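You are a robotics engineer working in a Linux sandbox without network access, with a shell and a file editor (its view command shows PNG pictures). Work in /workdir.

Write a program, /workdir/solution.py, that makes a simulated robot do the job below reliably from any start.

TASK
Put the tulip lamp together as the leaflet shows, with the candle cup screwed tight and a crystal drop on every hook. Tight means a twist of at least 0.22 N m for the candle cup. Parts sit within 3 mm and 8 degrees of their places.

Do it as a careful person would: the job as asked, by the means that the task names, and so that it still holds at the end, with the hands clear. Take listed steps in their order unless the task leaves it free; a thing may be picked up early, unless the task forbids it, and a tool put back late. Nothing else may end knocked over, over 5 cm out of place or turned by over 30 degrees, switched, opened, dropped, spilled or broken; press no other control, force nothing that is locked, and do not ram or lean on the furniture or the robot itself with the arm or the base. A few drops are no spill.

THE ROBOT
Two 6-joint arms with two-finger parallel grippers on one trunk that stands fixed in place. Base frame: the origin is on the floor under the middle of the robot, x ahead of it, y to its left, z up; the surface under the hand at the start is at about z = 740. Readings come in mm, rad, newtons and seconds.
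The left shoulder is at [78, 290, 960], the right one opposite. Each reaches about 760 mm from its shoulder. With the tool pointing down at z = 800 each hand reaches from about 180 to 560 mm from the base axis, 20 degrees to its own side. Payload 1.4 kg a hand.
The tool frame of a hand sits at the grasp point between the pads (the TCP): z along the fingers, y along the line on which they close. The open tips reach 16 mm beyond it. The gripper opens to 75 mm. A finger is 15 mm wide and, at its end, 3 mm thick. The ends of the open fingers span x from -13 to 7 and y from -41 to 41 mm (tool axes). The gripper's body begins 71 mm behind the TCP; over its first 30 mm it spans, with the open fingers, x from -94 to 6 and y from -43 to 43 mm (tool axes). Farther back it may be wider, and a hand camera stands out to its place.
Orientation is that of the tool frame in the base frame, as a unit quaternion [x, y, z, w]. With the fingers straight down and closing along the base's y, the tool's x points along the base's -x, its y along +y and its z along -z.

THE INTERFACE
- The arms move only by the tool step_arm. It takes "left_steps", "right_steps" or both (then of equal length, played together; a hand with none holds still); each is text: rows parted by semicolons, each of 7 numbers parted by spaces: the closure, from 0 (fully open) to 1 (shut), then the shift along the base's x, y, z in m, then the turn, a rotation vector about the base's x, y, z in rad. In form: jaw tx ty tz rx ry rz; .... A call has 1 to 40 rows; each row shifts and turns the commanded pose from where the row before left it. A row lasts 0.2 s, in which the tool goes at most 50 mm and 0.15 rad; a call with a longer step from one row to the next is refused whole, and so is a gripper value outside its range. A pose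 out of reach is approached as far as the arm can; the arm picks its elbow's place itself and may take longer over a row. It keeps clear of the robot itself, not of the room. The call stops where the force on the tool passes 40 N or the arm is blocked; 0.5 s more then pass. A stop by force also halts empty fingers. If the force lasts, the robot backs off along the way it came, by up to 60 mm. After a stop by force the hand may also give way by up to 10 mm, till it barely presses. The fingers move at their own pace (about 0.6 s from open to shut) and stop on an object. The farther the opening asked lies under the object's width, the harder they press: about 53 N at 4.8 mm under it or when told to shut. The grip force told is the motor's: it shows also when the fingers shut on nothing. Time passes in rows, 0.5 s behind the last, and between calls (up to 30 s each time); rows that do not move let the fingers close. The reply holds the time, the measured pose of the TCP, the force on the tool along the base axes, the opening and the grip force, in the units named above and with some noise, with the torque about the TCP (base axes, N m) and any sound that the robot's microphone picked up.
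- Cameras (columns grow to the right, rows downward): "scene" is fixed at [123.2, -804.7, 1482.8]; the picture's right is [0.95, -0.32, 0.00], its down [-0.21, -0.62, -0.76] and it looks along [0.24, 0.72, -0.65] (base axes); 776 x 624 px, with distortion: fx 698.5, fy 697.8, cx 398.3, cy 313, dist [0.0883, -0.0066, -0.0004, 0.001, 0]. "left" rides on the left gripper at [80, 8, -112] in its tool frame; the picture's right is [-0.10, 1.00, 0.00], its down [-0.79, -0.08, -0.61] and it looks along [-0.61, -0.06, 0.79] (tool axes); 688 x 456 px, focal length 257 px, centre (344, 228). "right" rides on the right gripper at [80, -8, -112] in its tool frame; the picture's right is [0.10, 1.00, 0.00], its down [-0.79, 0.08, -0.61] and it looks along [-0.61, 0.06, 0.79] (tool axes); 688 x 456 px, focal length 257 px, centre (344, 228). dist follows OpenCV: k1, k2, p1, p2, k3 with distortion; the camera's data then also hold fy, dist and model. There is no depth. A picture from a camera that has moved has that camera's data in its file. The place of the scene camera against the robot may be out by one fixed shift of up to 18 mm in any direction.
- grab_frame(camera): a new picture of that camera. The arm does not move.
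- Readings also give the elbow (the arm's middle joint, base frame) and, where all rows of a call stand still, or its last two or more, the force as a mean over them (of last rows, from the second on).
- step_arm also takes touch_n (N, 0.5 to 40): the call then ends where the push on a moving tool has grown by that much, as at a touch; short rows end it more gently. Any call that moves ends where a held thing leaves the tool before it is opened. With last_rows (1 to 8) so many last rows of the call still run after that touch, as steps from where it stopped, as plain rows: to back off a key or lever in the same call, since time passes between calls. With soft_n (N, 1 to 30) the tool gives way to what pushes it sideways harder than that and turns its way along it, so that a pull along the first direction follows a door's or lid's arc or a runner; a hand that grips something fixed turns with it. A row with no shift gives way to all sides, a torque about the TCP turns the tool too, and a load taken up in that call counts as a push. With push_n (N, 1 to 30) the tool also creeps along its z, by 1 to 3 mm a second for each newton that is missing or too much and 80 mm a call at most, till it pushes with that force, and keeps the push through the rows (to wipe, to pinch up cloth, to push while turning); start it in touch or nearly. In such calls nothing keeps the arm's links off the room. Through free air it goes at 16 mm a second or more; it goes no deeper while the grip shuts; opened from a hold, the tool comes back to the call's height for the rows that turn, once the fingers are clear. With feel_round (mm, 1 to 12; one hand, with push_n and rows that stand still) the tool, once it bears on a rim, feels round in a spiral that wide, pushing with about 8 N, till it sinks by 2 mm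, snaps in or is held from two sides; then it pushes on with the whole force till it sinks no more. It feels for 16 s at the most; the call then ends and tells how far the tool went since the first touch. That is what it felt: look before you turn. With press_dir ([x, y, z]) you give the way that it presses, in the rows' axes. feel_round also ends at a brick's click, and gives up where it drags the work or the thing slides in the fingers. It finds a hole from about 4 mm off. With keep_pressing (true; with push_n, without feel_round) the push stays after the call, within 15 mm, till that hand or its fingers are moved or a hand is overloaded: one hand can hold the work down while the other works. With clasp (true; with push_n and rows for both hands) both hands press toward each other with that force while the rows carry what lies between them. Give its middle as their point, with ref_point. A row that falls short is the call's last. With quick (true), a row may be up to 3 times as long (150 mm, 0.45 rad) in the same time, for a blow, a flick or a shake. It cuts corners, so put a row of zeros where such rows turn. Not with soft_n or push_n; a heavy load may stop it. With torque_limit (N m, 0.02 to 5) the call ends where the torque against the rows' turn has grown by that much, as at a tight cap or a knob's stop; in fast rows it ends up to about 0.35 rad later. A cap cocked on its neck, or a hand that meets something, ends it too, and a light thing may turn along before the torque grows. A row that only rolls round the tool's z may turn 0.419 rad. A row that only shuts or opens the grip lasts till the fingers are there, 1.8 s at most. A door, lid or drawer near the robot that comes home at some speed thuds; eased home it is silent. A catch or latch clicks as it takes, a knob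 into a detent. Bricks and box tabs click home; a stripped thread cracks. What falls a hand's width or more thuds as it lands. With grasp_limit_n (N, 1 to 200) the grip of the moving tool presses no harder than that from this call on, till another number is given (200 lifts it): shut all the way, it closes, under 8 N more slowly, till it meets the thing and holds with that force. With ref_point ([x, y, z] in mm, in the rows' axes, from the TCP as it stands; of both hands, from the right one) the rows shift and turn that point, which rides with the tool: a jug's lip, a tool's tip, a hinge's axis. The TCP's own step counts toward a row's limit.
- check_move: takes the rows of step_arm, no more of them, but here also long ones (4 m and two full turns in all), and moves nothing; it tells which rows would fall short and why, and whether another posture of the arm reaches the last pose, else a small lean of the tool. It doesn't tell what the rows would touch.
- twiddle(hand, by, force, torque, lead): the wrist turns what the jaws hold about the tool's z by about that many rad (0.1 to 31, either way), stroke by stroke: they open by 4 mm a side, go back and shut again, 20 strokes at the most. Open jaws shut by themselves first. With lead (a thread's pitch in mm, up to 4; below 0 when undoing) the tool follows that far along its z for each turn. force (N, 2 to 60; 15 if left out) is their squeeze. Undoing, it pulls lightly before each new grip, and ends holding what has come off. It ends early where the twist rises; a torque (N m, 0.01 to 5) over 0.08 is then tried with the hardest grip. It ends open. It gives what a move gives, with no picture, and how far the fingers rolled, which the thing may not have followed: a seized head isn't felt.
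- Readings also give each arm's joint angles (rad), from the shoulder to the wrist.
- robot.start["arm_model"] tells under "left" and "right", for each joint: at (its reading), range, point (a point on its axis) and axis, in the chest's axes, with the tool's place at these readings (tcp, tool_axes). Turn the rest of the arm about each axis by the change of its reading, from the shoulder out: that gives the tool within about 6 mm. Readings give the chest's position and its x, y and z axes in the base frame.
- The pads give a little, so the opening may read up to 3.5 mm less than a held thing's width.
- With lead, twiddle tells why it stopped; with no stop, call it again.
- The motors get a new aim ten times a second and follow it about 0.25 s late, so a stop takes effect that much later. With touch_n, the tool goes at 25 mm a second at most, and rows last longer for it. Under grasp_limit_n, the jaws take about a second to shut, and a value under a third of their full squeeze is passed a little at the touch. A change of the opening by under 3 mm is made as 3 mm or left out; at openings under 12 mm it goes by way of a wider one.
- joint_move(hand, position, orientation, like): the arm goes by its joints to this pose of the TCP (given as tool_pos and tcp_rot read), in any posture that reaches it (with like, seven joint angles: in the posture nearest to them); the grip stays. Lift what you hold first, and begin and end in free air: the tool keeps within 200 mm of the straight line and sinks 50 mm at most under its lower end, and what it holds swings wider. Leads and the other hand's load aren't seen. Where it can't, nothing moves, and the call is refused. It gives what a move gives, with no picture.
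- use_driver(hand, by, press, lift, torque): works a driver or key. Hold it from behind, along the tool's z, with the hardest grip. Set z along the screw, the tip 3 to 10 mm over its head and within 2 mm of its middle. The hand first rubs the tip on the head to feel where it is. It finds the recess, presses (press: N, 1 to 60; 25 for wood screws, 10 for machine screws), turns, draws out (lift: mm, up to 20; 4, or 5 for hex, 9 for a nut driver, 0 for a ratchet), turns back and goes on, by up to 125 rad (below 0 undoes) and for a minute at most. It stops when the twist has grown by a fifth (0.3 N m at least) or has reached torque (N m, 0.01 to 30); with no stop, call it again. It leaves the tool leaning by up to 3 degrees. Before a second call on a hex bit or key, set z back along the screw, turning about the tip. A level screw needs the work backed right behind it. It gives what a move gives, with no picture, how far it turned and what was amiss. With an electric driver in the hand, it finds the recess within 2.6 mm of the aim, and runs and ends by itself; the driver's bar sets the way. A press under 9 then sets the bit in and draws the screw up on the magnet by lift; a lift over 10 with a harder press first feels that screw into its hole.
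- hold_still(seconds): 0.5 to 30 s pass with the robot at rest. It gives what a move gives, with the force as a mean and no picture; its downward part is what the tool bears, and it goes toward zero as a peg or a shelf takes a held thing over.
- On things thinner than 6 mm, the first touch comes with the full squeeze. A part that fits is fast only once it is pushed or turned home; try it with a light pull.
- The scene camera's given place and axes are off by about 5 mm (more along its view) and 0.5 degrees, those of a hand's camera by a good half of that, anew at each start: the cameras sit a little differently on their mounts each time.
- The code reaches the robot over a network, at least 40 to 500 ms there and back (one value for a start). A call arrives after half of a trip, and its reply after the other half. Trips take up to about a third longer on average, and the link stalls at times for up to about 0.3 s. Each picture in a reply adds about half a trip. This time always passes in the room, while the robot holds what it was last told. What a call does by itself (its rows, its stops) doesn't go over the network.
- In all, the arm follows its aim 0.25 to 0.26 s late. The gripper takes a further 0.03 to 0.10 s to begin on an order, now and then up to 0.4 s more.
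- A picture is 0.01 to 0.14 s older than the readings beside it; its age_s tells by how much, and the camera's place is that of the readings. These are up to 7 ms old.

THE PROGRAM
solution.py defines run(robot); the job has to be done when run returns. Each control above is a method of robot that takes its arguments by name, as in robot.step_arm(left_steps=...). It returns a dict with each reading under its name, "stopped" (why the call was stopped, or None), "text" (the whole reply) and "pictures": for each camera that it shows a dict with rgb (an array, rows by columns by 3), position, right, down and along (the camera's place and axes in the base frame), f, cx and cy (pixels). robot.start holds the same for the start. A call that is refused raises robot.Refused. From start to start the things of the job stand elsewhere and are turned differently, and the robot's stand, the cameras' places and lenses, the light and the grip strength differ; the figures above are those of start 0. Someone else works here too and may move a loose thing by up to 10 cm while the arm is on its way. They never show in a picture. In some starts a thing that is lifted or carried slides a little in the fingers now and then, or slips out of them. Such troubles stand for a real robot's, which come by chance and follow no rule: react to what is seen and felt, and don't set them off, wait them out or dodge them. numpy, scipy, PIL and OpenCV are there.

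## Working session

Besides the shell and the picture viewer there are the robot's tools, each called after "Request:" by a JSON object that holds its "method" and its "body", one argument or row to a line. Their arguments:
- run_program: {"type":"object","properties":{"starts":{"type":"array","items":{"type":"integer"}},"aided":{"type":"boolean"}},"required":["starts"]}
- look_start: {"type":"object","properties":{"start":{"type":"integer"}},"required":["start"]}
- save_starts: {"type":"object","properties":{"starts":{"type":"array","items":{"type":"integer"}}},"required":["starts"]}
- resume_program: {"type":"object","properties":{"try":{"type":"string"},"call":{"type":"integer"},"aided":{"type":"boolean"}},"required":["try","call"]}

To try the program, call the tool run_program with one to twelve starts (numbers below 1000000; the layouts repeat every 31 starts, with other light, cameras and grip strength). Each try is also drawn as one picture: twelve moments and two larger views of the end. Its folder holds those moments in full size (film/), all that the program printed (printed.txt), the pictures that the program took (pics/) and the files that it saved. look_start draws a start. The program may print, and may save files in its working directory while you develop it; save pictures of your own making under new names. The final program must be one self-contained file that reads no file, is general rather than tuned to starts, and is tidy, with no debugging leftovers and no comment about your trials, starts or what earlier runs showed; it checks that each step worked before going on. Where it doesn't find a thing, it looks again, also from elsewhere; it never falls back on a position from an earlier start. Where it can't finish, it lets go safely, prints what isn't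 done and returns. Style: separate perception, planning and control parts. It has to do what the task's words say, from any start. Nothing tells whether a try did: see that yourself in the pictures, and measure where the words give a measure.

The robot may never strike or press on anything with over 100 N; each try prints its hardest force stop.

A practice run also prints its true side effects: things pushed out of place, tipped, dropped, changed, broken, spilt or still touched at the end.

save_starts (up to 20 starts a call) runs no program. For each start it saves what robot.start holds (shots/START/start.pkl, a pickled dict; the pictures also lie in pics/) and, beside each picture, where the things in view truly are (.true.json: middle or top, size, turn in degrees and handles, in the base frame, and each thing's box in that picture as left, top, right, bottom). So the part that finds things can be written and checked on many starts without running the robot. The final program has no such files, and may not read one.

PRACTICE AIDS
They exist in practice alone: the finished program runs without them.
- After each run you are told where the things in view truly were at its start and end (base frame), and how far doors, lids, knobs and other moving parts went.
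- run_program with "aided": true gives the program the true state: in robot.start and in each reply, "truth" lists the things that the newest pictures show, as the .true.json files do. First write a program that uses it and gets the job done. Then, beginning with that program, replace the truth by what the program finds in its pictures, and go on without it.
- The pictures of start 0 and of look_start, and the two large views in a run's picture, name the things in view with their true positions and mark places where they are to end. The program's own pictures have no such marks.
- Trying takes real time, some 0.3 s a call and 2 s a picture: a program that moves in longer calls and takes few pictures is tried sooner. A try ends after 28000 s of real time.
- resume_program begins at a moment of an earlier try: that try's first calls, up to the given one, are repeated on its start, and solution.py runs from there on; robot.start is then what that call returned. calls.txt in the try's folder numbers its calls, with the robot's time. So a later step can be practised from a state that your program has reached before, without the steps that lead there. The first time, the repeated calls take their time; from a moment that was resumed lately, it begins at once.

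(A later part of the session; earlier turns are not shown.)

Request:
{"method": "run_program", "body": {
  "starts": [147,149,150,151,152,153,154,176],
  "aided": true
}}

```text
start 147: the program ran to its end; ended at 347 s after 173 calls; force stops 0; side effects: none; picture: runs/041_start147/film.png
truly, at the start (base frame, mm): lamp foot middle [419.0, -108.0, 816.0], turned 91.0 degrees; lamp stem middle [303.0, -118.0, 790.0], turned 118.0 degrees; drip dish middle [376.0, 60.0, 747.0], turned 83.0 degrees; crystal drop middle [386.0, -245.0, 782.0], turned 8.0 degrees; crystal drop middle [396.0, -314.0, 782.0], turned 8.0 degrees; crystal drop middle [405.0, -384.0, 782.0], turned 8.0 degrees; crystal drop middle [456.0, -236.0, 782.0], turned 8.0 degrees; crystal drop middle [465.0, -305.0, 782.0], turned 8.0 degrees; crystal drop middle [475.0, -374.0, 782.0], turned 8.0 degrees; stub candle middle [221.0, -116.0, 780.0], turned 167.0 degrees; tulip shade middle [538.0, 163.0, 801.0], turned -33.0 degrees; candle cup middle [216.0, 216.0, 760.0], turned 1.0 degrees; candle block middle [360.0, 290.0, 752.0], turned -90.0 degrees; prism rack middle [430.0, -310.0, 754.0], turned -82.0 degrees
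truly, at the end (base frame, mm): lamp foot middle [473.0, 261.0, 816.0], turned 130.0 degrees; lamp stem middle [473.0, 261.0, 820.0], turned -165.0 degrees; drip dish middle [472.0, 261.0, 877.0], turned 137.0 degrees; crystal drop middle [386.0, -245.0, 782.0], turned 8.0 degrees; crystal drop middle [396.0, -314.0, 782.0], turned 8.0 degrees; crystal drop middle [405.0, -384.0, 782.0], turned 8.0 degrees; crystal drop middle [456.0, -236.0, 782.0], turned 8.0 degrees; crystal drop middle [465.0, -305.0, 782.0], turned 8.0 degrees; crystal drop middle [475.0, -374.0, 782.0], turned 8.0 degrees; stub candle middle [221.0, -116.0, 780.0], turned 167.0 degrees; tulip shade middle [538.0, 163.0, 801.0], turned -33.0 degrees; candle cup middle [216.0, 216.0, 760.0], turned 1.0 degrees; candle block middle [360.0, 290.0, 752.0], turned -90.0 degrees; prism rack middle [430.0, -310.0, 754.0], turned -82.0 degrees; leaflet middle [644.0, -379.0, 873.0], turned -91.0 degrees
Trouble: the cup isn't where it was
Trouble: the cup isn't where it was
Trouble: the cup isn't where it was
Trouble: the cup isn't where it was
Trouble: the cup isn't where it was
Trouble: the cup isn't where it was
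Not done: put the cup on

start 149: the program ran to its end; ended at 1045 s after 469 calls; force stops 0; side effects: none; picture: runs/041_start149/film.png
truly, at the start (base frame, mm): lamp foot middle [474.0, -16.0, 816.0], turned -146.0 degrees; lamp stem middle [542.0, 274.0, 790.0], turned -63.0 degrees; drip dish middle [295.0, 208.0, 747.0], turned 100.0 degrees; crystal drop middle [412.0, -220.0, 782.0], turned 33.0 degrees; crystal drop middle [450.0, -279.0, 782.0], turned 33.0 degrees; crystal drop middle [488.0, -337.0, 782.0], turned 33.0 degrees; crystal drop middle [470.0, -182.0, 782.0], turned 33.0 degrees; crystal drop middle [508.0, -240.0, 782.0], turned 33.0 degrees; crystal drop middle [547.0, -299.0, 782.0], turned 33.0 degrees; stub candle middle [269.0, 422.0, 780.0], turned 158.0 degrees; tulip shade middle [502.0, 389.0, 801.0], turned -157.0 degrees; candle cup middle [519.0, 192.0, 760.0], turned 100.0 degrees; candle block middle [360.0, 440.0, 752.0], turned -90.0 degrees; prism rack middle [479.0, -260.0, 754.0], turned -57.0 degrees
truly, at the end (base frame, mm): lamp foot middle [357.0, 46.0, 816.0], turned 137.0 degrees; lamp stem middle [357.0, 46.0, 820.0], turned 104.0 degrees; drip dish middle [357.0, 46.0, 877.0], turned 32.0 degrees; crystal drop middle [408.0, 18.0, 839.0], turned 153.0 degrees; crystal drop middle [406.0, 76.0, 839.0], turned -148.0 degrees; crystal drop middle [306.0, 73.0, 839.0], turned -28.0 degrees; crystal drop middle [355.0, 103.0, 839.0], turned -87.0 degrees; crystal drop middle [308.0, 15.0, 839.0], turned 32.0 degrees; crystal drop middle [359.0, -12.0, 839.0], turned 92.0 degrees; stub candle middle [357.0, 46.0, 943.0], turned 20.0 degrees; tulip shade middle [356.0, 45.0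, 964.0], turned -179.0 degrees; candle cup middle [357.0, 46.0, 900.0], turned -50.0 degrees; candle block middle [360.0, 440.0, 752.0], turned -90.0 degrees; prism rack middle [479.0, -260.0, 754.0], turned -57.0 degrees
The lamp is together.

start 150: the program ran to its end; ended at 1147 s after 514 calls; force stops 0; side effects: none; picture: runs/041_start150/film.png
truly, at the start (base frame, mm): lamp foot middle [602.0, 19.0, 816.0], turned 87.0 degrees; lamp stem middle [399.0, 480.0, 790.0], turned -179.0 degrees; drip dish middle [345.0, 188.0, 747.0], turned 93.0 degrees; crystal drop middle [468.0, -194.0, 782.0], turned -32.0 degrees; crystal drop middle [430.0, -253.0, 782.0], turned -32.0 degrees; crystal drop middle [393.0, -312.0, 782.0], turned -32.0 degrees; crystal drop middle [527.0, -231.0, 782.0], turned -32.0 degrees; crystal drop middle [490.0, -290.0, 782.0], turned -32.0 degrees; crystal drop middle [452.0, -349.0, 782.0], turned -32.0 degrees; stub candle middle [471.0, 244.0, 780.0], turned -66.0 degrees; tulip shade middle [592.0, 290.0, 801.0], turned -43.0 degrees; candle cup middle [487.0, 105.0, 760.0], turned -57.0 degrees; candle block middle [410.0, 390.0, 752.0], turned -90.0 degrees; prism rack middle [460.0, -271.0, 754.0], turned -122.0 degrees
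truly, at the end (base frame, mm): lamp foot middle [392.0, 41.0, 816.0], turned 155.0 degrees; lamp stem middle [391.0, 41.0, 820.0], turned -178.0 degrees; drip dish middle [391.0, 41.0, 877.0], turned 140.0 degrees; crystal drop middle [337.0, 21.0, 839.0], turned 21.0 degrees; crystal drop middle [446.0, 61.0, 839.0], turned -160.0 degrees; crystal drop middle [401.0, 98.0, 839.0], turned -98.0 degrees; crystal drop middle [381.0, -16.0, 839.0], turned 81.0 degrees; crystal drop middle [435.0, 4.0, 839.0], turned 141.0 degrees; crystal drop middle [347.0, 78.0, 839.0], turned -39.0 degrees; stub candle middle [392.0, 41.0, 943.0], turned -89.0 degrees; tulip shade middle [393.0, 41.0, 964.0], turned -111.0 degrees; candle cup middle [392.0, 41.0, 900.0], turned -140.0 degrees; candle block middle [410.0, 390.0, 752.0], turned -90.0 degrees; prism rack middle [458.0, -271.0, 754.0], turned -122.0 degrees
The lamp is together.

start 151: the program ran to its end; ended at 1069 s after 467 calls; force stops 0; side effects: none; picture: runs/041_start151/film.png
truly, at the start (base frame, mm): lamp foot middle [483.0, 5.0, 816.0], turned 88.0 degrees; lamp stem middle [467.0, 171.0, 790.0], turned -31.0 degrees; drip dish middle [301.0, 69.0, 747.0], turned 39.0 degrees; crystal drop middle [480.0, -137.0, 782.0], turned -30.0 degrees; crystal drop middle [444.0, -197.0, 782.0], turned -30.0 degrees; crystal drop middle [409.0, -257.0, 782.0], turned -30.0 degrees; crystal drop middle [540.0, -172.0, 782.0], turned -30.0 degrees; crystal drop middle [505.0, -232.0, 782.0], turned -30.0 degrees; crystal drop middle [469.0, -293.0, 782.0], turned -30.0 degrees; stub candle middle [269.0, 395.0, 780.0], turned -68.0 degrees; tulip shade middle [645.0, 373.0,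 801.0], turned 77.0 degrees; candle cup middle [353.0, 223.0, 760.0], turned 93.0 degrees; candle block middle [410.0, 440.0, 752.0], turned -90.0 degrees; prism rack middle [475.0, -215.0, 754.0], turned -120.0 degrees
truly, at the end (base frame, mm): lamp foot middle [467.0, 66.0, 816.0], turned 71.0 degrees; lamp stem middle [467.0, 67.0, 820.0], turned -70.0 degrees; drip dish middle [467.0, 66.0, 877.0], turned 62.0 degrees; crystal drop middle [493.0, 118.0, 839.0], turned -116.0 degrees; crystal drop middle [525.0, 68.0, 839.0], turned -176.0 degrees; crystal drop middle [498.0, 18.0, 839.0], turned 124.0 degrees; crystal drop middle [409.0, 65.0, 839.0], turned 2.0 degrees; crystal drop middle [440.0, 15.0, 839.0], turned 63.0 degrees; crystal drop middle [436.0, 115.0, 839.0], turned -57.0 degrees; stub candle middle [467.0, 66.0, 943.0], turned 151.0 degrees; tulip shade middle [467.0, 65.0, 964.0], turned 57.0 degrees; candle cup middle [467.0, 66.0, 900.0], turned 45.0 degrees; candle block middle [410.0, 440.0, 752.0], turned -90.0 degrees; prism rack middle [473.0, -214.0, 754.0], turned -120.0 degrees
Trouble: the shade doesn't sit in its place
The lamp is together.

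start 152: the program ran to its end; ended at 1108 s after 479 calls; force stops 0; side effects: none; picture: runs/041_start152/film.png
truly, at the start (base frame, mm): lamp foot middle [492.0, -57.0, 816.0], turned -28.0 degrees; lamp stem middle [485.0, 62.0, 790.0], turned -167.0 degrees; drip dish middle [374.0, 121.0, 747.0], turned 89.0 degrees; crystal drop middle [531.0, -210.0, 782.0], turned 0.0 degrees; crystal drop middle [532.0, -281.0, 782.0], turned 0.0 degrees; crystal drop middle [532.0, -351.0, 782.0], turned 0.0 degrees; crystal drop middle [601.0, -210.0, 782.0], turned 0.0 degrees; crystal drop middle [602.0, -280.0, 782.0], turned 0.0 degrees; crystal drop middle [602.0, -350.0, 782.0], turned 0.0 degrees; stub candle middle [351.0, 324.0, 780.0], turned -111.0 degrees; tulip shade middle [578.0, 412.0, 801.0], turned 64.0 degrees; candle cup middle [409.0, 252.0, 760.0], turned -39.0 degrees; candle block middle [460.0, 340.0, 752.0], turned -90.0 degrees; prism rack middle [567.0, -280.0, 754.0], turned -90.0 degrees
truly, at the end (base frame, mm): lamp foot middle [441.0, -34.0, 816.0], turned -19.0 degrees; lamp stem middle [441.0, -35.0, 820.0], turned 178.0 degrees; drip dish middle [442.0, -35.0, 877.0], turned 86.0 degrees; crystal drop middle [494.0, -9.0, 839.0], turned -152.0 degrees; crystal drop middle [489.0, -68.0, 839.0], turned 148.0 degrees; crystal drop middle [445.0, 23.0, 839.0], turned -92.0 degrees; crystal drop middle [393.0, -2.0, 839.0], turned -34.0 degrees; crystal drop middle [438.0, -93.0, 839.0], turned 86.0 degrees; crystal drop middle [389.0, -60.0, 839.0], turned 31.0 degrees; stub candle middle [441.0, -35.0, 943.0], turned 159.0 degrees; tulip shade middle [442.0, -35.0, 964.0], turned 29.0 degrees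; candle cup middle [441.0, -34.0, 900.0], turned -163.0 degrees; candle block middle [460.0, 340.0, 752.0], turned -90.0 degrees; prism rack middle [565.0, -280.0, 754.0], turned -90.0 degrees
Trouble: the shade has to be taken anew
The lamp is together.

start 153: the program ran to its end; ended at 1146 s after 497 calls; force stops 0; side effects: none; picture: runs/041_start153/film.png
truly, at the start (base frame, mm): lamp foot middle [591.0, -81.0, 816.0], turned 159.0 degrees; lamp stem middle [578.0, 398.0, 790.0], turned -115.0 degrees; drip dish middle [403.0, 59.0, 747.0], turned 129.0 degrees; crystal drop middle [454.0, -232.0, 782.0], turned 1.0 degrees; crystal drop middle [455.0, -302.0, 782.0], turned 1.0 degrees; crystal drop middle [456.0, -372.0, 782.0], turned 1.0 degrees; crystal drop middle [524.0, -231.0, 782.0], turned 1.0 degrees; crystal drop middle [525.0, -301.0, 782.0], turned 1.0 degrees; crystal drop middle [526.0, -371.0, 782.0], turned 1.0 degrees; stub candle middle [398.0, 269.0, 780.0], turned 61.0 degrees; tulip shade middle [605.0, 113.0, 801.0], turned -156.0 degrees; candle cup middle [479.0, 233.0, 760.0], turned -126.0 degrees; candle block middle [460.0, 340.0, 752.0], turned -90.0 degrees; prism rack middle [490.0, -302.0, 754.0], turned -89.0 degrees
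truly, at the end (base frame, mm): lamp foot middle [314.0, 210.0, 816.0], turned 89.0 degrees; lamp stem middle [314.0, 209.0, 820.0], turned 105.0 degrees; drip dish middle [314.0, 209.0, 877.0], turned 43.0 degrees; crystal drop middle [370.0, 193.0, 839.0], turned 165.0 degrees; crystal drop middle [356.0, 249.0, 839.0], turned -136.0 degrees; crystal drop middle [301.0, 265.0, 839.0], turned -75.0 degrees; crystal drop middle [259.0, 226.0, 839.0], turned -16.0 degrees; crystal drop middle [272.0, 170.0, 839.0], turned 44.0 degrees; crystal drop middle [327.0, 153.0, 839.0], turned 101.0 degrees; stub candle middle [315.0, 210.0, 943.0], turned 108.0 degrees; tulip shade middle [315.0, 211.0, 964.0], turned 174.0 degrees; candle cup middle [314.0, 210.0, 900.0], turned 129.0 degrees; candle block middle [460.0, 340.0, 752.0], turned -90.0 degrees; prism rack middle [490.0, -301.0, 754.0], turned -89.0 degrees
The lamp is together.

start 154: the program ran to its end; ended at 1580 s after 681 calls; force stops 0; side effects: ll shade on the floor; picture: runs/041_start154/film.png
truly, at the start (base frame, mm): lamp foot middle [517.0, -156.0, 816.0], turned -15.0 degrees; lamp stem middle [681.0, -142.0, 790.0], turned 169.0 degrees; drip dish middle [483.0, 30.0, 747.0], turned -146.0 degrees; crystal drop middle [383.0, -400.0, 782.0], turned 36.0 degrees; crystal drop middle [425.0, -457.0, 782.0], turned 36.0 degrees; crystal drop middle [466.0, -514.0, 782.0], turned 36.0 degrees; crystal drop middle [440.0, -359.0, 782.0], turned 36.0 degrees; crystal drop middle [481.0, -416.0, 782.0], turned 36.0 degrees; crystal drop middle [523.0, -472.0, 782.0], turned 36.0 degrees; stub candle middle [580.0, 188.0, 780.0], turned -62.0 degrees; tulip shade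 middle [725.0, -48.0, 801.0], turned -176.0 degrees; candle cup middle [353.0, -110.0, 760.0], turned -87.0 degrees; prism rack middle [453.0, -436.0, 754.0], turned -54.0 degrees; candle block middle [510.0, 190.0, 752.0], turned -90.0 degrees
truly, at the end (base frame, mm): lamp foot middle [368.0, 170.0, 816.0], turned 44.0 degrees; lamp stem middle [367.0, 170.0, 820.0], turned -142.0 degrees; drip dish middle [368.0, 171.0, 877.0], turned -115.0 degrees; crystal drop middle [400.0, 123.0, 839.0], turned 125.0 degrees; crystal drop middle [425.0, 176.0, 839.0], turned -175.0 degrees; crystal drop middle [335.0, 219.0, 839.0], turned -51.0 degrees; crystal drop middle [392.0, 223.0, 839.0], turned -114.0 degrees; crystal drop middle [310.0, 166.0, 839.0], turned 5.0 degrees; crystal drop middle [343.0, 119.0, 839.0], turned 63.0 degrees; stub candle middle [368.0, 170.0, 943.0], turned -44.0 degrees; tulip shade middle [304.0, 355.0, 39.0], turned 24.0 degrees; candle cup middle [368.0, 170.0, 900.0], turned -73.0 degrees; prism rack middle [453.0, -436.0, 754.0], turned -54.0 degrees; candle block middle [510.0, 190.0, 752.0], turned -90.0 degrees
Trouble: the shade slipped out
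Trouble: the shade is nowhere to be seen
Trouble: the shade is nowhere to be seen
Trouble: the shade is nowhere to be seen
Trouble: the shade is nowhere to be seen
Trouble: the shade is nowhere to be seen
Not done: put the shade in

start 176: the program ran to its end; ended at 994 s after 461 calls; force stops 0; side effects: none; picture: runs/041_start176/film.png
truly, at the start (base frame, mm): lamp foot middle [545.0, 3.0, 816.0], turned -136.0 degrees; lamp stem middle [336.0, 230.0, 790.0], turned -91.0 degrees; drip dish middle [362.0, 41.0, 747.0], turned -1.0 degrees; crystal drop middle [494.0, -259.0, 782.0], turned -22.0 degrees; crystal drop middle [467.0, -323.0, 782.0], turned -22.0 degrees; crystal drop middle [441.0, -388.0, 782.0], turned -22.0 degrees; crystal drop middle [559.0, -285.0, 782.0], turned -22.0 degrees; crystal drop middle [532.0, -350.0, 782.0], turned -22.0 degrees; crystal drop middle [505.0, -415.0, 782.0], turned -22.0 degrees; stub candle middle [358.0, 279.0, 780.0], turned -139.0 degrees; tulip shade middle [543.0, 193.0, 801.0], turned -102.0 degrees; candle cup middle [552.0, 371.0, 760.0], turned -16.0 degrees; candle block middle [410.0, 390.0, 752.0], turned -90.0 degrees; prism rack middle [500.0, -337.0, 754.0], turned -112.0 degrees
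truly, at the end (base frame, mm): lamp foot middle [456.0, -90.0, 816.0], turned -142.0 degrees; lamp stem middle [457.0, -90.0, 820.0], turned -118.0 degrees; drip dish middle [456.0, -90.0, 877.0], turned -34.0 degrees; crystal drop middle [504.0, -123.0, 839.0], turned 148.0 degrees; crystal drop middle [460.0, -33.0, 839.0], turned -92.0 degrees; crystal drop middle [509.0, -65.0, 839.0], turned -151.0 degrees; crystal drop middle [452.0, -148.0, 839.0], turned 87.0 degrees; crystal drop middle [409.0, -57.0, 839.0], turned -34.0 degrees; crystal drop middle [404.0, -116.0, 839.0], turned 25.0 degrees; stub candle middle [457.0, -90.0, 943.0], turned -179.0 degrees; tulip shade middle [457.0, -90.0, 964.0], turned -169.0 degrees; candle cup middle [456.0, -90.0, 900.0], turned -68.0 degrees; candle block middle [410.0, 390.0, 752.0], turned -90.0 degrees; prism rack middle [500.0, -337.0, 754.0], turned -112.0 degrees
Trouble: the candle doesn't sit in its place
The lamp is together.
```

```bash
cd /workdir; cat tools/lg tools/ev; tools/lg 041_start147 70 | cut -c1-260
```

```text
#!/bin/bash
# lg run tail [extra grep -v patterns]
r=$1; n=$2; shift 2; a=(); for p in "$@"; do a+=(-e "$p"); done
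grep -v -e nudge -e jaws -e " search " -e '^    [ ~^]*[~^]' -e 'in g$' -e 'try: r=f' "${a[@]}" /workdir/runs/$r*/log.txt | sed "s/| drop . eye r5[78].*//; s/ bias.*F\[/ F[/" | tail -$n | cut -c1-${W:-190}
#!/bin/bash
# ev run fromcall count: events without the small moves
awk -v n=$2 '$1+0>=n' /workdir/runs/$1*/log.txt | grep -v -e nudge -e ' follow ' -e jaws -e ' park ' -e 'trim' -e '!! \(bring\|fit\|hang\|pick_up\|recover\)' -e back_out -e 'search foot True' -e 'seek foot' -e 'relocate foot True' -e ' bring ' | sed "s/ | \(stem\|cup\|candle\)\[ *-\?0\.[0-9] .*//; s/| drop . eye r5[678].*//; s/ \+[0-9]\+s \+[0-9]\+c//" | head -$3 | cut -c1-${W:-200}
 136   263s  121c   relocate cup True [204. 211. 740.]
 136   263s  122c  seek foot
 137   273s  123c   follow L miss[-0.2 -0.2  0.5] q[-1 -1 -2  4 -2  3] F[1 0 0] 
 137   273s  123c   park R
 140   273s  125c   relocate foot True [460. 255. 740.]
 140   273s  125c fit cup
 140   273s  125c  bring cup
 140   273s  125c   make_handy cup
 140   273s  126c   pick_up cup
 140   273s  126c    approach cup Pick(left,tilt0,az0) [..1]
 142   280s  126c     follow L miss[-0.8  0.1 -0.5] q[ 0 -2  4 -3 -2 -2] F[ 0 -1  0] 
 143   280s  126c     look L fo:26/67 | stem[ 0.6  0.3 27.8] lean0.2 TRUE c[0. 0.] z30.0 t0 ft0
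 143   280s  126c     !! approach the cup isn't where it was
 143   280s  126c    !! pick_up the cup isn't where it was
 143   280s  126c   !! bring the cup isn't where it was
 143   280s  126c  !! fit the cup isn't where it was
 143   280s  126c PRINT Trouble: the cup isn't where it was
 143   280s  126c recover cup
 143   280s  126c  back_out
 145   284s  126c   follow L miss[ 0.1 -0.4  0.1] q[2 0 0 0 0 2] F[0 0 0] 
 145   284s  126c  seek cup
 146   293s  128c   follow L miss[ 0.7  0.1 -0.2] q[ 1  4 -3  1  3 -5] F[0 0 1] 
 146   293s  128c   park R
 149   293s  130c   relocate cup True [204. 211. 740.]
 149   293s  131c  seek foot
 150   302s  131c   follow L miss[0.6 1.  0.1] q[-3  3 -4  5  2  5] F[0 1 0] 
 150   302s  131c   park R
 151   304s  131c    follow R miss[-1.9  0.7  0.1] q[  0 -11   9  -1   1  -1] F[0 0 2] 
 154   304s  133c   relocate foot True [460. 255. 740.]
 154   304s  134c fit cup
 154   304s  134c  bring cup
 154   304s  134c   make_handy cup
 154   304s  134c   pick_up cup
 154   304s  134c    approach cup Pick(left,tilt0,az0) [..1]
 156   310s  134c     follow L miss[-1.1 -0.8 -0.2] q[ 5 -4  5 -3 -1 -1] F[ 0 -1  0] 
 157   310s  135c     look L  | stem[ 0.7  0.3 27.7] lean0.2 TRUE c[0. 0.] z30.0 t0 ft0
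 157   310s  135c     !! approach the cup isn't where it was
 157   310s  135c    !! pick_up the cup isn't where it was
 157   310s  135c   !! bring the cup isn't where it was
 157   310s  135c  !! fit the cup isn't where it was
 157   310s  135c PRINT Trouble: the cup isn't where it was
 157   310s  135c recover cup
 157   310s  135c  back_out
 158   312s  135c  seek cup
 160   322s  136c   follow L miss[ 1.  -0.4  0.6] q[ 0 -1 -2 -1  0 -3] F[ 0  0 -1] 
 160   322s  136c   park R
 163   322s  138c   relocate cup True [204. 211. 740.]
 163   322s  139c  seek foot
 164   332s  139c   follow L miss[-0.2  0.7  0. ] q[ 0 -1  2  0  4  5] F[1 0 0] 
 164   332s  139c   park R
 167   332s  141c   relocate foot True [460. 255. 740.]
 167   332s  142c fit cup
 167   332s  142c  bring cup
 167   332s  142c   make_handy cup
 167   332s  142c   pick_up cup
 167   332s  142c    approach cup Pick(left,tilt0,az0) [..1]
 169   339s  143c     follow L miss[-0.6 -0.5 -0.5] q[ 1 -1  4 -4 -3  0] F[-1  1  1] 
 170   339s  143c     look L fo:29/66 | stem[ 0.8  0.4 27.5] lean0.2 TRUE c[0. 0.] z30.0 t0 ft0
 170   339s  143c     !! approach the cup isn't where it was
 170   339s  143c    !! pick_up the cup isn't where it was
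 170   339s  143c   !! bring the cup isn't where it was
 170   339s  143c  !! fit the cup isn't where it was
 170   339s  143c PRINT Trouble: the cup isn't where it was
 170   339s  143c PRINT Not done: put the cup on
 170   339s  143c leave
 170   339s  143c  back_out
 172   343s  143c   follow L miss[-0.  -0.5  1.1] q[ 1 -4 -2  3 -1  1] F[ 0  1 -1] 
 172   343s  143c  park L
 173   347s  143c   follow L miss[-0.2  1.3  0.2] q[-5  1 -2  1 -1 -9] F[0 0 0] 
 173   347s  143c  park R
```

View /workdir/runs/041_start147/film.png

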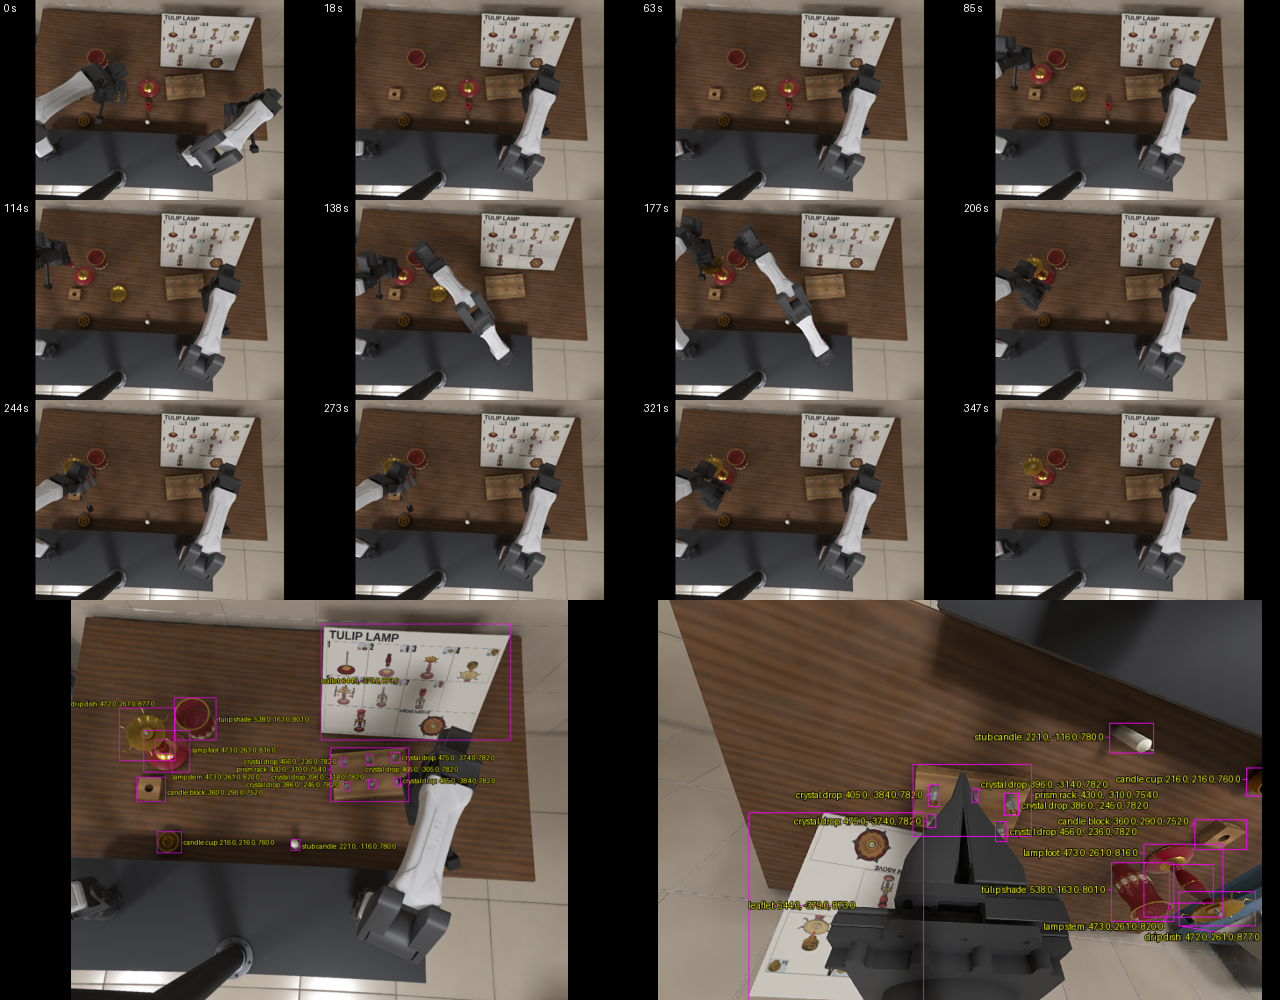

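```bash
cd /workdir && cat src/70_skills.py
```

```text
# ======================================================================
# Skills: moving, looking, taking and leaving
# ======================================================================

# Where the left hand looks over the table from, and where it rests: x, y, z, then heading and tilt in degrees.
SURVEY = [(300, 170, 1010, -30, 8), (440, 330, 1000, -20, 20), (330, 330, 1040, 12, 14), (250, 400, 1000, -10, 5)]
SECOND_SURVEY = [(470, 150, 1050, -25, 30), (520, 300, 1060, 10, 35), (400, 460, 1020, 5, 20), (290, 260, 980, -45, 0)]
RESTS = [SURVEY[-1], (215, 460, 1040, 35, 10), (420, 440, 1100, 15, 40), (130, 490, 1060, 70, 10), (480, 300, 1130, 0, 55)]
GRIP_FORCES = {"candle": 20, "drop": 25}                         # N; the other parts get the full squeeze


def posture_at(hand, stop):
    x, y, z, azimuth, tilt = stop
    return hand.kinematics.joints(pose((x, y * hand.side, z), tool_axes(azimuth * DEG * hand.side, tilt * DEG)))


def posture(hand, tool):
    q = hand.posture_for(tool)
    if hand.kinematics.slack(q) < -0.02:
        raise Trouble(f"the {hand.name} arm can't reach there")
    return q


class Worker:
    """What the robot can do with any of the things."""

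    def __init__(self, robot):
        self.place = Workplace(robot)
        self.planner = Planner(self.place)
        self.motion = Motion(robot, self.place.hands)
        self.handled = []                                       # what has been taken hold of in the present step

    # ---- moving

    def travel(self, hand, *tools):
        """Go to the first of these poses through free air. The other arm makes way for all of them."""
        other, postures = self.place.other(hand), [posture(hand, tool) for tool in tools]
        needed = [solid for q in postures for solid in arm_solids(hand, q, hand.opening, load_of(hand))]
        if min(gap(a, b, ARM_GUARD) for a in needed for b in present_solids(other)) < 12 or not self.go(hand, postures[0]):
            self.park(other, needed)
            if not self.go(hand, postures[0]):
                raise Trouble(f"the {hand.name} arm has no free way")

    def go(self, hand, q, room=0.0, keep_off=()):
        """Go round everything as it stands to a posture, if that has this much room. Returns whether it did."""
        beside = present_solids(self.place.other(hand))
        if Clearance(self.place, hand, hand.opening, load_of(hand), other_arm=beside + list(keep_off))(q, room) < room:
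            return False
        if joint_distance(hand.q, q) < 0.02:
            return True
        path = route(Clearance(self.place, hand, hand.opening, load_of(hand), other_arm=beside), q)
        if path is not None and self.motion.follow(hand, path, 150.0 if hand.held else 220.0):
            raise Trouble(f"the {hand.name} arm was stopped on its way")
        return path is not None

    def park(self, hand, keep_off=()):
        """Put a hand out of the way. Returns whether it did."""
        return any(self.go(hand, posture_at(hand, stop), 12, keep_off) for stop in RESTS)

    def reach(self, hand, *tools, speed=80.0, free=True):
        """Take the tool along straight lines. Unless it moves `free`, it goes on pressing at the end."""
        path = []
        for start, end in zip((hand.tool(),) + tools, tools):
            path += [posture(hand, tool) for tool in straight(start, end)]
        if self.motion.follow(hand, path, speed, free):
            raise Trouble(f"the {hand.name} hand met something")

    def withdraw(self, hand, distance=STANDOFF):
        self.reach(hand, drawn_back(hand, hand.tool(), distance))

    def trim(self, hand, point, target, way, tolerance, nudges=5):
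        """Nudge the wrist till a point of the tool frame lies on the line through `target` along `way`."""
        across, drive = np.eye(3) - np.outer(way, way), self.motion.drives[hand]
        bias = drive.bias
        for count in range(nudges + 1):
            here = apply(hand.tool(), point)
            error = across @ (target - here)
            if np.linalg.norm(error) < tolerance:
                return
            if np.linalg.norm(error) < 8 and count < nudges:
                change = np.linalg.lstsq(across @ hand.point_jacobian(here)[:, 3:5], error, rcond=None)[0]
                self.motion.nudge(hand, np.r_[0, 0, 0, np.clip(change, -0.012, 0.012), 0])
        drive.bias = bias                                       # the hand is probably in touch with something

    # ---- looking

    def views_from(self, stops):
        """What each hand's camera sees from those of the stops that it can get to, and the scene."""
        views = []
        for hand in self.place.hands:
            self.park(self.place.other(hand))
            views += [self.place.view(hand) for stop in stops if self.go(hand, posture_at(hand, stop), 20)]
        return views + [self.place.view()]

    def survey(self):
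        """Look over the whole table."""
        place, pictures = self.place, self.motion.robot.start["pictures"]
        views = []
        if place.table is None:
            views = [place.view(hand, pictures[hand.name]) for hand in place.hands] + [place.view(None, pictures["scene"])]
            for hand, view in zip(place.hands, views):
                place.gauge_camera(hand, view)
        for hand in place.hands:
            self.motion.jaws(hand, 0)
        for hand in place.hands:
            self.park(hand)
            place.gauge_camera(hand, place.view(hand))
        for stops in (SURVEY, SECOND_SURVEY):
            views += self.views_from(stops)
            place.survey(views)
            if set(LOOKS) <= set(place.things):
                return
        missing = [kind for kind in LOOKS if kind not in place.things and kind not in ("leaflet", "block")]
        if missing:
            raise Trouble("not in sight: " + ", ".join(missing))

    def look(self, hands, wanted):
        """Bring the estimate up to date from these hands' cameras, above all of one thing. Returns each thing's support."""
        place = self.place
        place.unsettle()
        views = [place.view(hand) for hand in hands]
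        support = place.refine(views)
        found = [name for name in place.strays(support, wanted)
                 if place.search(name, views, place.pose(name)[:3, 3], [rest_tilt(name, place.pose(name))], support[name])]
        found += [hand for hand in hands if hand.held and support[hand.held.name].share() < 0.58
                  and place.search_in_hand(hand, views, support[hand.held.name])]
        support = place.refine(views) if found else support
        return place.refine(views) if place.search_turn(views, support["hooks"]) else support

    def sees(self, name, *hands):
        """Whether a look with these hands' cameras, else with both, shows a thing where it is taken to be."""
        return self.look(hands or self.place.hands, name)[name].sure()

    def watch(self, hand, points, way):
        """Put the other hand where its camera sees these points from the side, while this one goes its way."""
        other, tool = self.place.other(hand), self.tool_with(hand, way.goal)
        later = (arm_solids(hand, posture(hand, tool), hand.opening, load_of(hand))
                 + arm_solids(hand, posture(hand, drawn_back(hand, tool, 35)), hand.hold.opening))
        sight = np.mean(points, axis=0) - apply(hand.tool(), CAMERA_PLACE)
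        q = self.planner.viewpoint(other, np.array(points), present_solids(hand), later, sight)
        if q is not None:
            self.go(other, q)

    def views_of(self, point):
        """What the cameras see, at one time, of the table round a point."""
        place = self.place
        points = np.r_[point[:2], TABLE_Z + 30] + 100 * np.array([level(k * np.pi / 2) for k in range(4)] + [0 * UP])
        unknown = [(Shape(box((-150, -150, 0), (150, 150, 50)), spacing=40.0), upright(*point[:2]))]
        for hand in place.hands:
            q = self.planner.viewpoint(hand, points, present_solids(place.other(hand)), unknown, slope=25 * DEG)
            if q is None or not self.go(hand, q):
                self.park(hand)
        return [place.view(hand) for hand in place.hands] + [place.view()]

    def seek(self, name):
        """Find a thing again, near where it was last or else anywhere, and whatever it has knocked over."""
        place, last = self.place, self.place.pose(name)[:3, 3]
        for stops in (None, SURVEY, SECOND_SURVEY):
            views = self.views_from(stops) if stops else self.views_of(last)
            for other in place.strays(place.refine(views), name):
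                if other != name:
                    place.relocate(other, views, place.pose(other)[:3, 3])
            if place.relocate(name, views, None if stops else last):
                place.refine(views)
                return
        raise Trouble(f"the {name} is nowhere to be seen")

    # ---- taking

    def pick_up(self, errand, holds=None):
        """Take a part and lift it clear, unless it is held already. Returns the hand."""
        place, name = self.place, errand.name
        if place.holder(name):
            return place.holder(name)
        self.handled.append(name)
        for _ in range(4):
            pick = self.planner.pick(errand, holds)[1]
            if pick is None:
                raise Trouble(f"the {name} is out of reach")
            if self.approach(name, pick, [shifted(place.pose(name) @ pick.tool, 30 * UP)]):
                self.close_on(name, pick)
                self.lift(pick.hand)
                return pick.hand
        raise Trouble(f"the {name} keeps being moved")

    def approach(self, name, pick, onward=()):
        """Bring the open fingers round a thing. Returns False if it has been moved."""
        place, (hand, hold, on_part) = self.place, pick
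        planned = place.pose(name)
        tool, hand.hold = planned @ on_part, hold
        self.motion.jaws(hand, hold.opening)
        self.travel(hand, drawn_back(hand, tool), tool, *onward)
        for distance in (14, 0):
            if not self.sees(name, hand):
                raise Trouble(f"the {name} isn't where it was")
            if np.linalg.norm((place.pose(name) @ on_part - planned @ on_part)[:3, 3]) > 12:
                self.reach(hand, drawn_back(hand, tool))
                return False
            tool = place.pose(name) @ on_part
            self.reach(hand, drawn_back(hand, tool, distance))
        self.trim(hand, np.zeros(3), tool[:3, 3], tool[:3, 2], 1.8, nudges=3)
        return True

    def close_on(self, name, pick):
        place, (hand, hold, on_part) = self.place, pick
        self.motion.jaws(hand, 0, GRIP_FORCES.get(kind_of(name), 200))
        if not hand.grips():
            raise Trouble(f"the fingers missed the {name}")
        grip = inverse(hand.tool()) @ place.pose(name)
        grip[1, 3] -= (grip @ on_part)[1, 3]
        hand.held = place.things[name]
        place.attach(name, hand.frame, hold.scoop @ grip, loose(1.0, 0.02))

    def lift(self, hand):
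        """Raise what a hand holds till it is free, and see that it has come along."""
        name = hand.held.name
        for _ in range(2):
            self.reach(hand, drawn_in(hand, shifted(hand.tool(), self.planner.rise_to_clear(name) * UP)))
            if not self.sees(name, hand):
                raise Trouble(f"the {name} doesn't sit in the hand as it should")
            if self.planner.rise_to_clear(name) < 18:
                return

    # ---- leaving

    @staticmethod
    def tool_with(hand, T):
        """The tool's pose at which what it holds has this one."""
        return T @ inverse(hand.held.frame.local())

    def carry(self, errand, hand):
        """Bring what a hand holds to the start of the best way to its place. Returns that way."""
        way = self.planner.put(errand, hand, hand.held.frame.local(), hand.hold.opening)[1]
        if way is None:
            self.put_aside(hand)
            raise Trouble(f"the {errand.name} has to be taken anew")
        self.travel(hand, self.tool_with(hand, way.start), self.tool_with(hand, way.goal))
        return way

    def let_go(self, hand, parent, spread):
        """Open the fingers, take the thing as resting on `parent`, and draw back."""
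        place, name = self.place, hand.held.name
        T = place.pose(name)
        if parent is None:
            place.stand(name, T, 3.0)
        else:
            place.attach(name, place.things[parent].frame, inverse(place.pose(parent)) @ T, spread)
        hand.held = None
        self.motion.jaws(hand, hand.hold.opening)
        self.motion.relax(hand)
        self.withdraw(hand, 35)

    def set_down(self, errand, hand):
        """Leave what a hand holds on the table or in the rack."""
        way = self.carry(errand, hand)
        self.look([hand], errand.name)
        self.reach(hand, self.tool_with(hand, way.start), speed=40.0)
        self.reach(hand, self.tool_with(hand, shifted(way.goal, -1.5 * UP)), speed=40.0, free=False)
        self.let_go(hand, "rack" if "rack" in errand.met else None, loose(1.5, 0.05))
        if not self.sees(errand.name, hand):
            raise Trouble(f"the {errand.name} isn't where it was put")

    def make_handy(self, name):
        """If a part can't be taken for the lamp as it is, make room round it, or put it down nearer, upright or turned."""
        planner = self.planner
        for _ in range(5):
            if self.place.holder(name) or planner.pick_to_fit(name)[1]:
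                return
            errand = planner.fetching(name) if planner.can_lift(name) else planner.clearing(name)
            if errand is None:
                break
            self.set_down(errand, self.pick_up(errand, planner.holds_for(errand.name, far=True)))
        raise Trouble(f"the {name} is out of reach")

    def put_aside(self, hand):
        errand = self.planner.aside(hand)
        if errand is None:
            raise Trouble(f"there is nowhere to put the {hand.held.name}")
        self.set_down(errand, hand)

    def back_out(self):
        """Free the hands from whatever they were at."""
        for hand in self.place.hands:
            self.motion.bear_down(hand, 0)
            if hand.held:
                way = self.planner.way_out(hand.held.name)
                self.reach(hand, *(drawn_in(hand, self.tool_with(hand, T)) for T in way), speed=40.0)
            elif hand.hold:
                self.motion.jaws(hand, max(hand.hold.opening, hand.opening))
                if Clearance(self.place, hand, hand.opening)(hand.q) < 12:
                    self.withdraw(hand)
```

```bash
cd /workdir && tools/lg 041_start147 400 | head -60 | cut -c1-200; python3 dev/ov.py 041_start147 1 2 143 157
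```

```text
   0     0s    0c survey
   2     3s    1c  park L
   3     7s    1c   follow L miss[ 0.9  0.9 -0.4] q[-1  3 -1 -3  0 -6] F[ 0 -1  1] 
   4     7s    1c  park R
   5     9s    1c   follow R miss[ 0.4 -0.2  0.6] q[-1  3 -5  4 -1 -1] F[-1  0 -1] 
   6     9s    1c  views_from [..4]
   6     9s    1c   park R
   7    12s    1c   follow L miss[-0.1  0.4  0.8] q[-2  3 -6  7  0  4] F[-1  0  0] 
   9    15s    1c   follow L miss[-0.7 -0.9  0.7] q[ 2 -1 -1  4 -2  0] F[-1  1  0] 
  11    18s    1c   follow L miss[-0.2  0.6 -0.4] q[-4  4 -3  4 -3  0] F[ 0  0 -1] 
  13    20s    1c   follow L miss[-0.3  1.5 -0.6] q[-2 -2  4 -4  4 -8] F[0 0 0] 
  14    20s    1c   park L
  15    24s    1c   follow R miss[-0.1 -0.2 -0.1] q[-1  3 -3  4  1  3] F[-1 -1 -2] 
  17    26s    1c   follow R miss[0.3 1.  0.3] q[ 2  0 -1  1 -4 -6] F[ 0  0 -1] 
  19    29s    1c   follow R miss[-0.1 -0.8 -0.6] q[-1 -2  5 -4  4  0] F[0 1 0] 
  21    32s    1c   follow R miss[ 0.5 -1.  -0.4] q[-1 -2  3 -6  2 -2] F[ 1  0 -1] 
  23    32s   17c set_foot
  23    32s   20c  turning ('left', 'tilt 0 start 440 stroke 210')
  23    32s   34c  turning ('right', 'tilt 0 start 500 stroke 210')
  23    32s   50c  turning ('right', 'tilt 0 start 490 stroke 210')
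  23    32s   68c  turning ('right', 'tilt 0 start 500 stroke 210')
  23    32s   83c  turning ('left', 'tilt 0 start 460 stroke 210')
  23    32s   88c  pick_up foot
  23    32s   89c   approach foot Pick(left,tilt30,az0) [..1]
  25    68s   89c    follow L miss[2.  1.  1.4] q[-4  2 -9  8  3  8] F[ 0  1 -1] 
  26    68s   89c    look L fo:75/365 ra:73/442
  27    71s   89c    follow L miss[-2.4 -1.2 -1.7] q[5 2 1 1 1 2] F[ 1 -1  0] 
  28    71s   89c    look L fo:74/416 ra:75/405
  29    72s   89c    follow L miss[-2.1 -2.2  1.8] q[ 6 -5  4 -4  0 -4] F[-1  0  0] 
  31    75s   89c    trim L 0.36
  33    78s   89c   follow L miss[-2.1  0.3 -4.3] q[ 2  5  4  1 -2  1] F[ 0 -1 -6] 
  34    78s   90c   look L fo:80/400 ra:78/630 | foot[0. 0. 0.] lean0.0 TRUE c[0. 0.] z34.0 t0 ft0
  34    78s   90c  set_down foot L
  35    86s   90c   follow L miss[-2.7 -2.5 -1.6] q[6 1 2 8 0 3] F[ 0  0 -6] 
  36    86s   90c   look L fo:76/400 sh:56/282 ho:74/20 | foot[0. 0. 0.] lean0.0 TRUE c[0. 0.] z30.0 t0 ft0
  37    87s   90c   follow L miss[-2.3 -1.4 -1.5] q[ 3 -3  8 -1 -2  1] F[ 0  0 -6] 
  38    90s   90c   follow L miss[-3.7  0.4 -2.5] q[ 1  1  3 12  3  2] F[ 1  0 -5] 
  38    90s   90c   let_go L None [..6]
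  41    94s   90c    follow L miss[-0.7 -0.7  1.1] q[  2 -10  11 -11  -1  -1] F[1 0 0] 
  42    94s   90c   look L fo:72/363 sh:57/197 ho:73/19
  42    94s   90c fit stem
  42    94s   90c  bring stem
  42    94s   90c   make_handy stem
  42    94s   91c   pick_up stem
  42    94s   91c    approach stem Pick(left,tilt40,az0) [..1]
  44   100s   91c     follow L miss[-0.1 -1.5  0.9] q[ 1  1 -4  1 -3 -3] F[-2  0  0] 
  45   100s   91c     look L ra:69/323 st:69/155
  46   102s   91c     follow L miss[-1.6 -2.5 -0.5] q[ 4  5 -3 -6 -4  3] F[-1  1  0] 
  47   102s   92c     look L ra:71/296 le:29/61 st:83/183
  48   104s   92c     follow L miss[-0.8 -1.6  0.3] q[ 1  4 -8  6 -6  3] F[0 0 0] 
  48   104s   92c     trim L 1.58
  50   108s   92c    follow L miss[ 2.1 -4.2  6.7] q[  1  -9  -4 -10  -1  -1] F[ 0  0 -3] 
  51   108s   92c    look L ra:68/520 st:78/162 | stem[-175.9 -371.2   25.2] lean0.6 TRUE c[-173. -375.] z25.0 t1 ft0
  52   114s   92c   follow L miss[ 0.8 -1.2  2.6] q[ 1 -6  2 -7 -5  0] F[ 1 -1 -2] 
  52   114s   92c   watch L [..4] Way0.0
  53   118s   92c    follow R miss[-0.6  2.1 -2.1] q[ -1   8  -7   3 -15  -2] F[-1 -1 -1] 
  53   118s   92c  enter stem L 1.57
  55   118s   93c   look LR fo:64/402 sh:59/531 st:77/210 | stem[ -1.2   1.  167.2] lean1.4 TRUE c[0. 1.] z168.0 t2 ft0
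  56   121s   93c   follow L miss[-0.7  0.3  0.3] q[ 1 -6  8 -6  3 -1] F[ 1  0 -2] 
  58   121s   93c   look LR fo:66/393 sh:60/536 st:79/210 | stem[  0.7  -0.6 158.2] lean0.7 TRUE c[ 1. -1.] z160.0 t1 ft0
```

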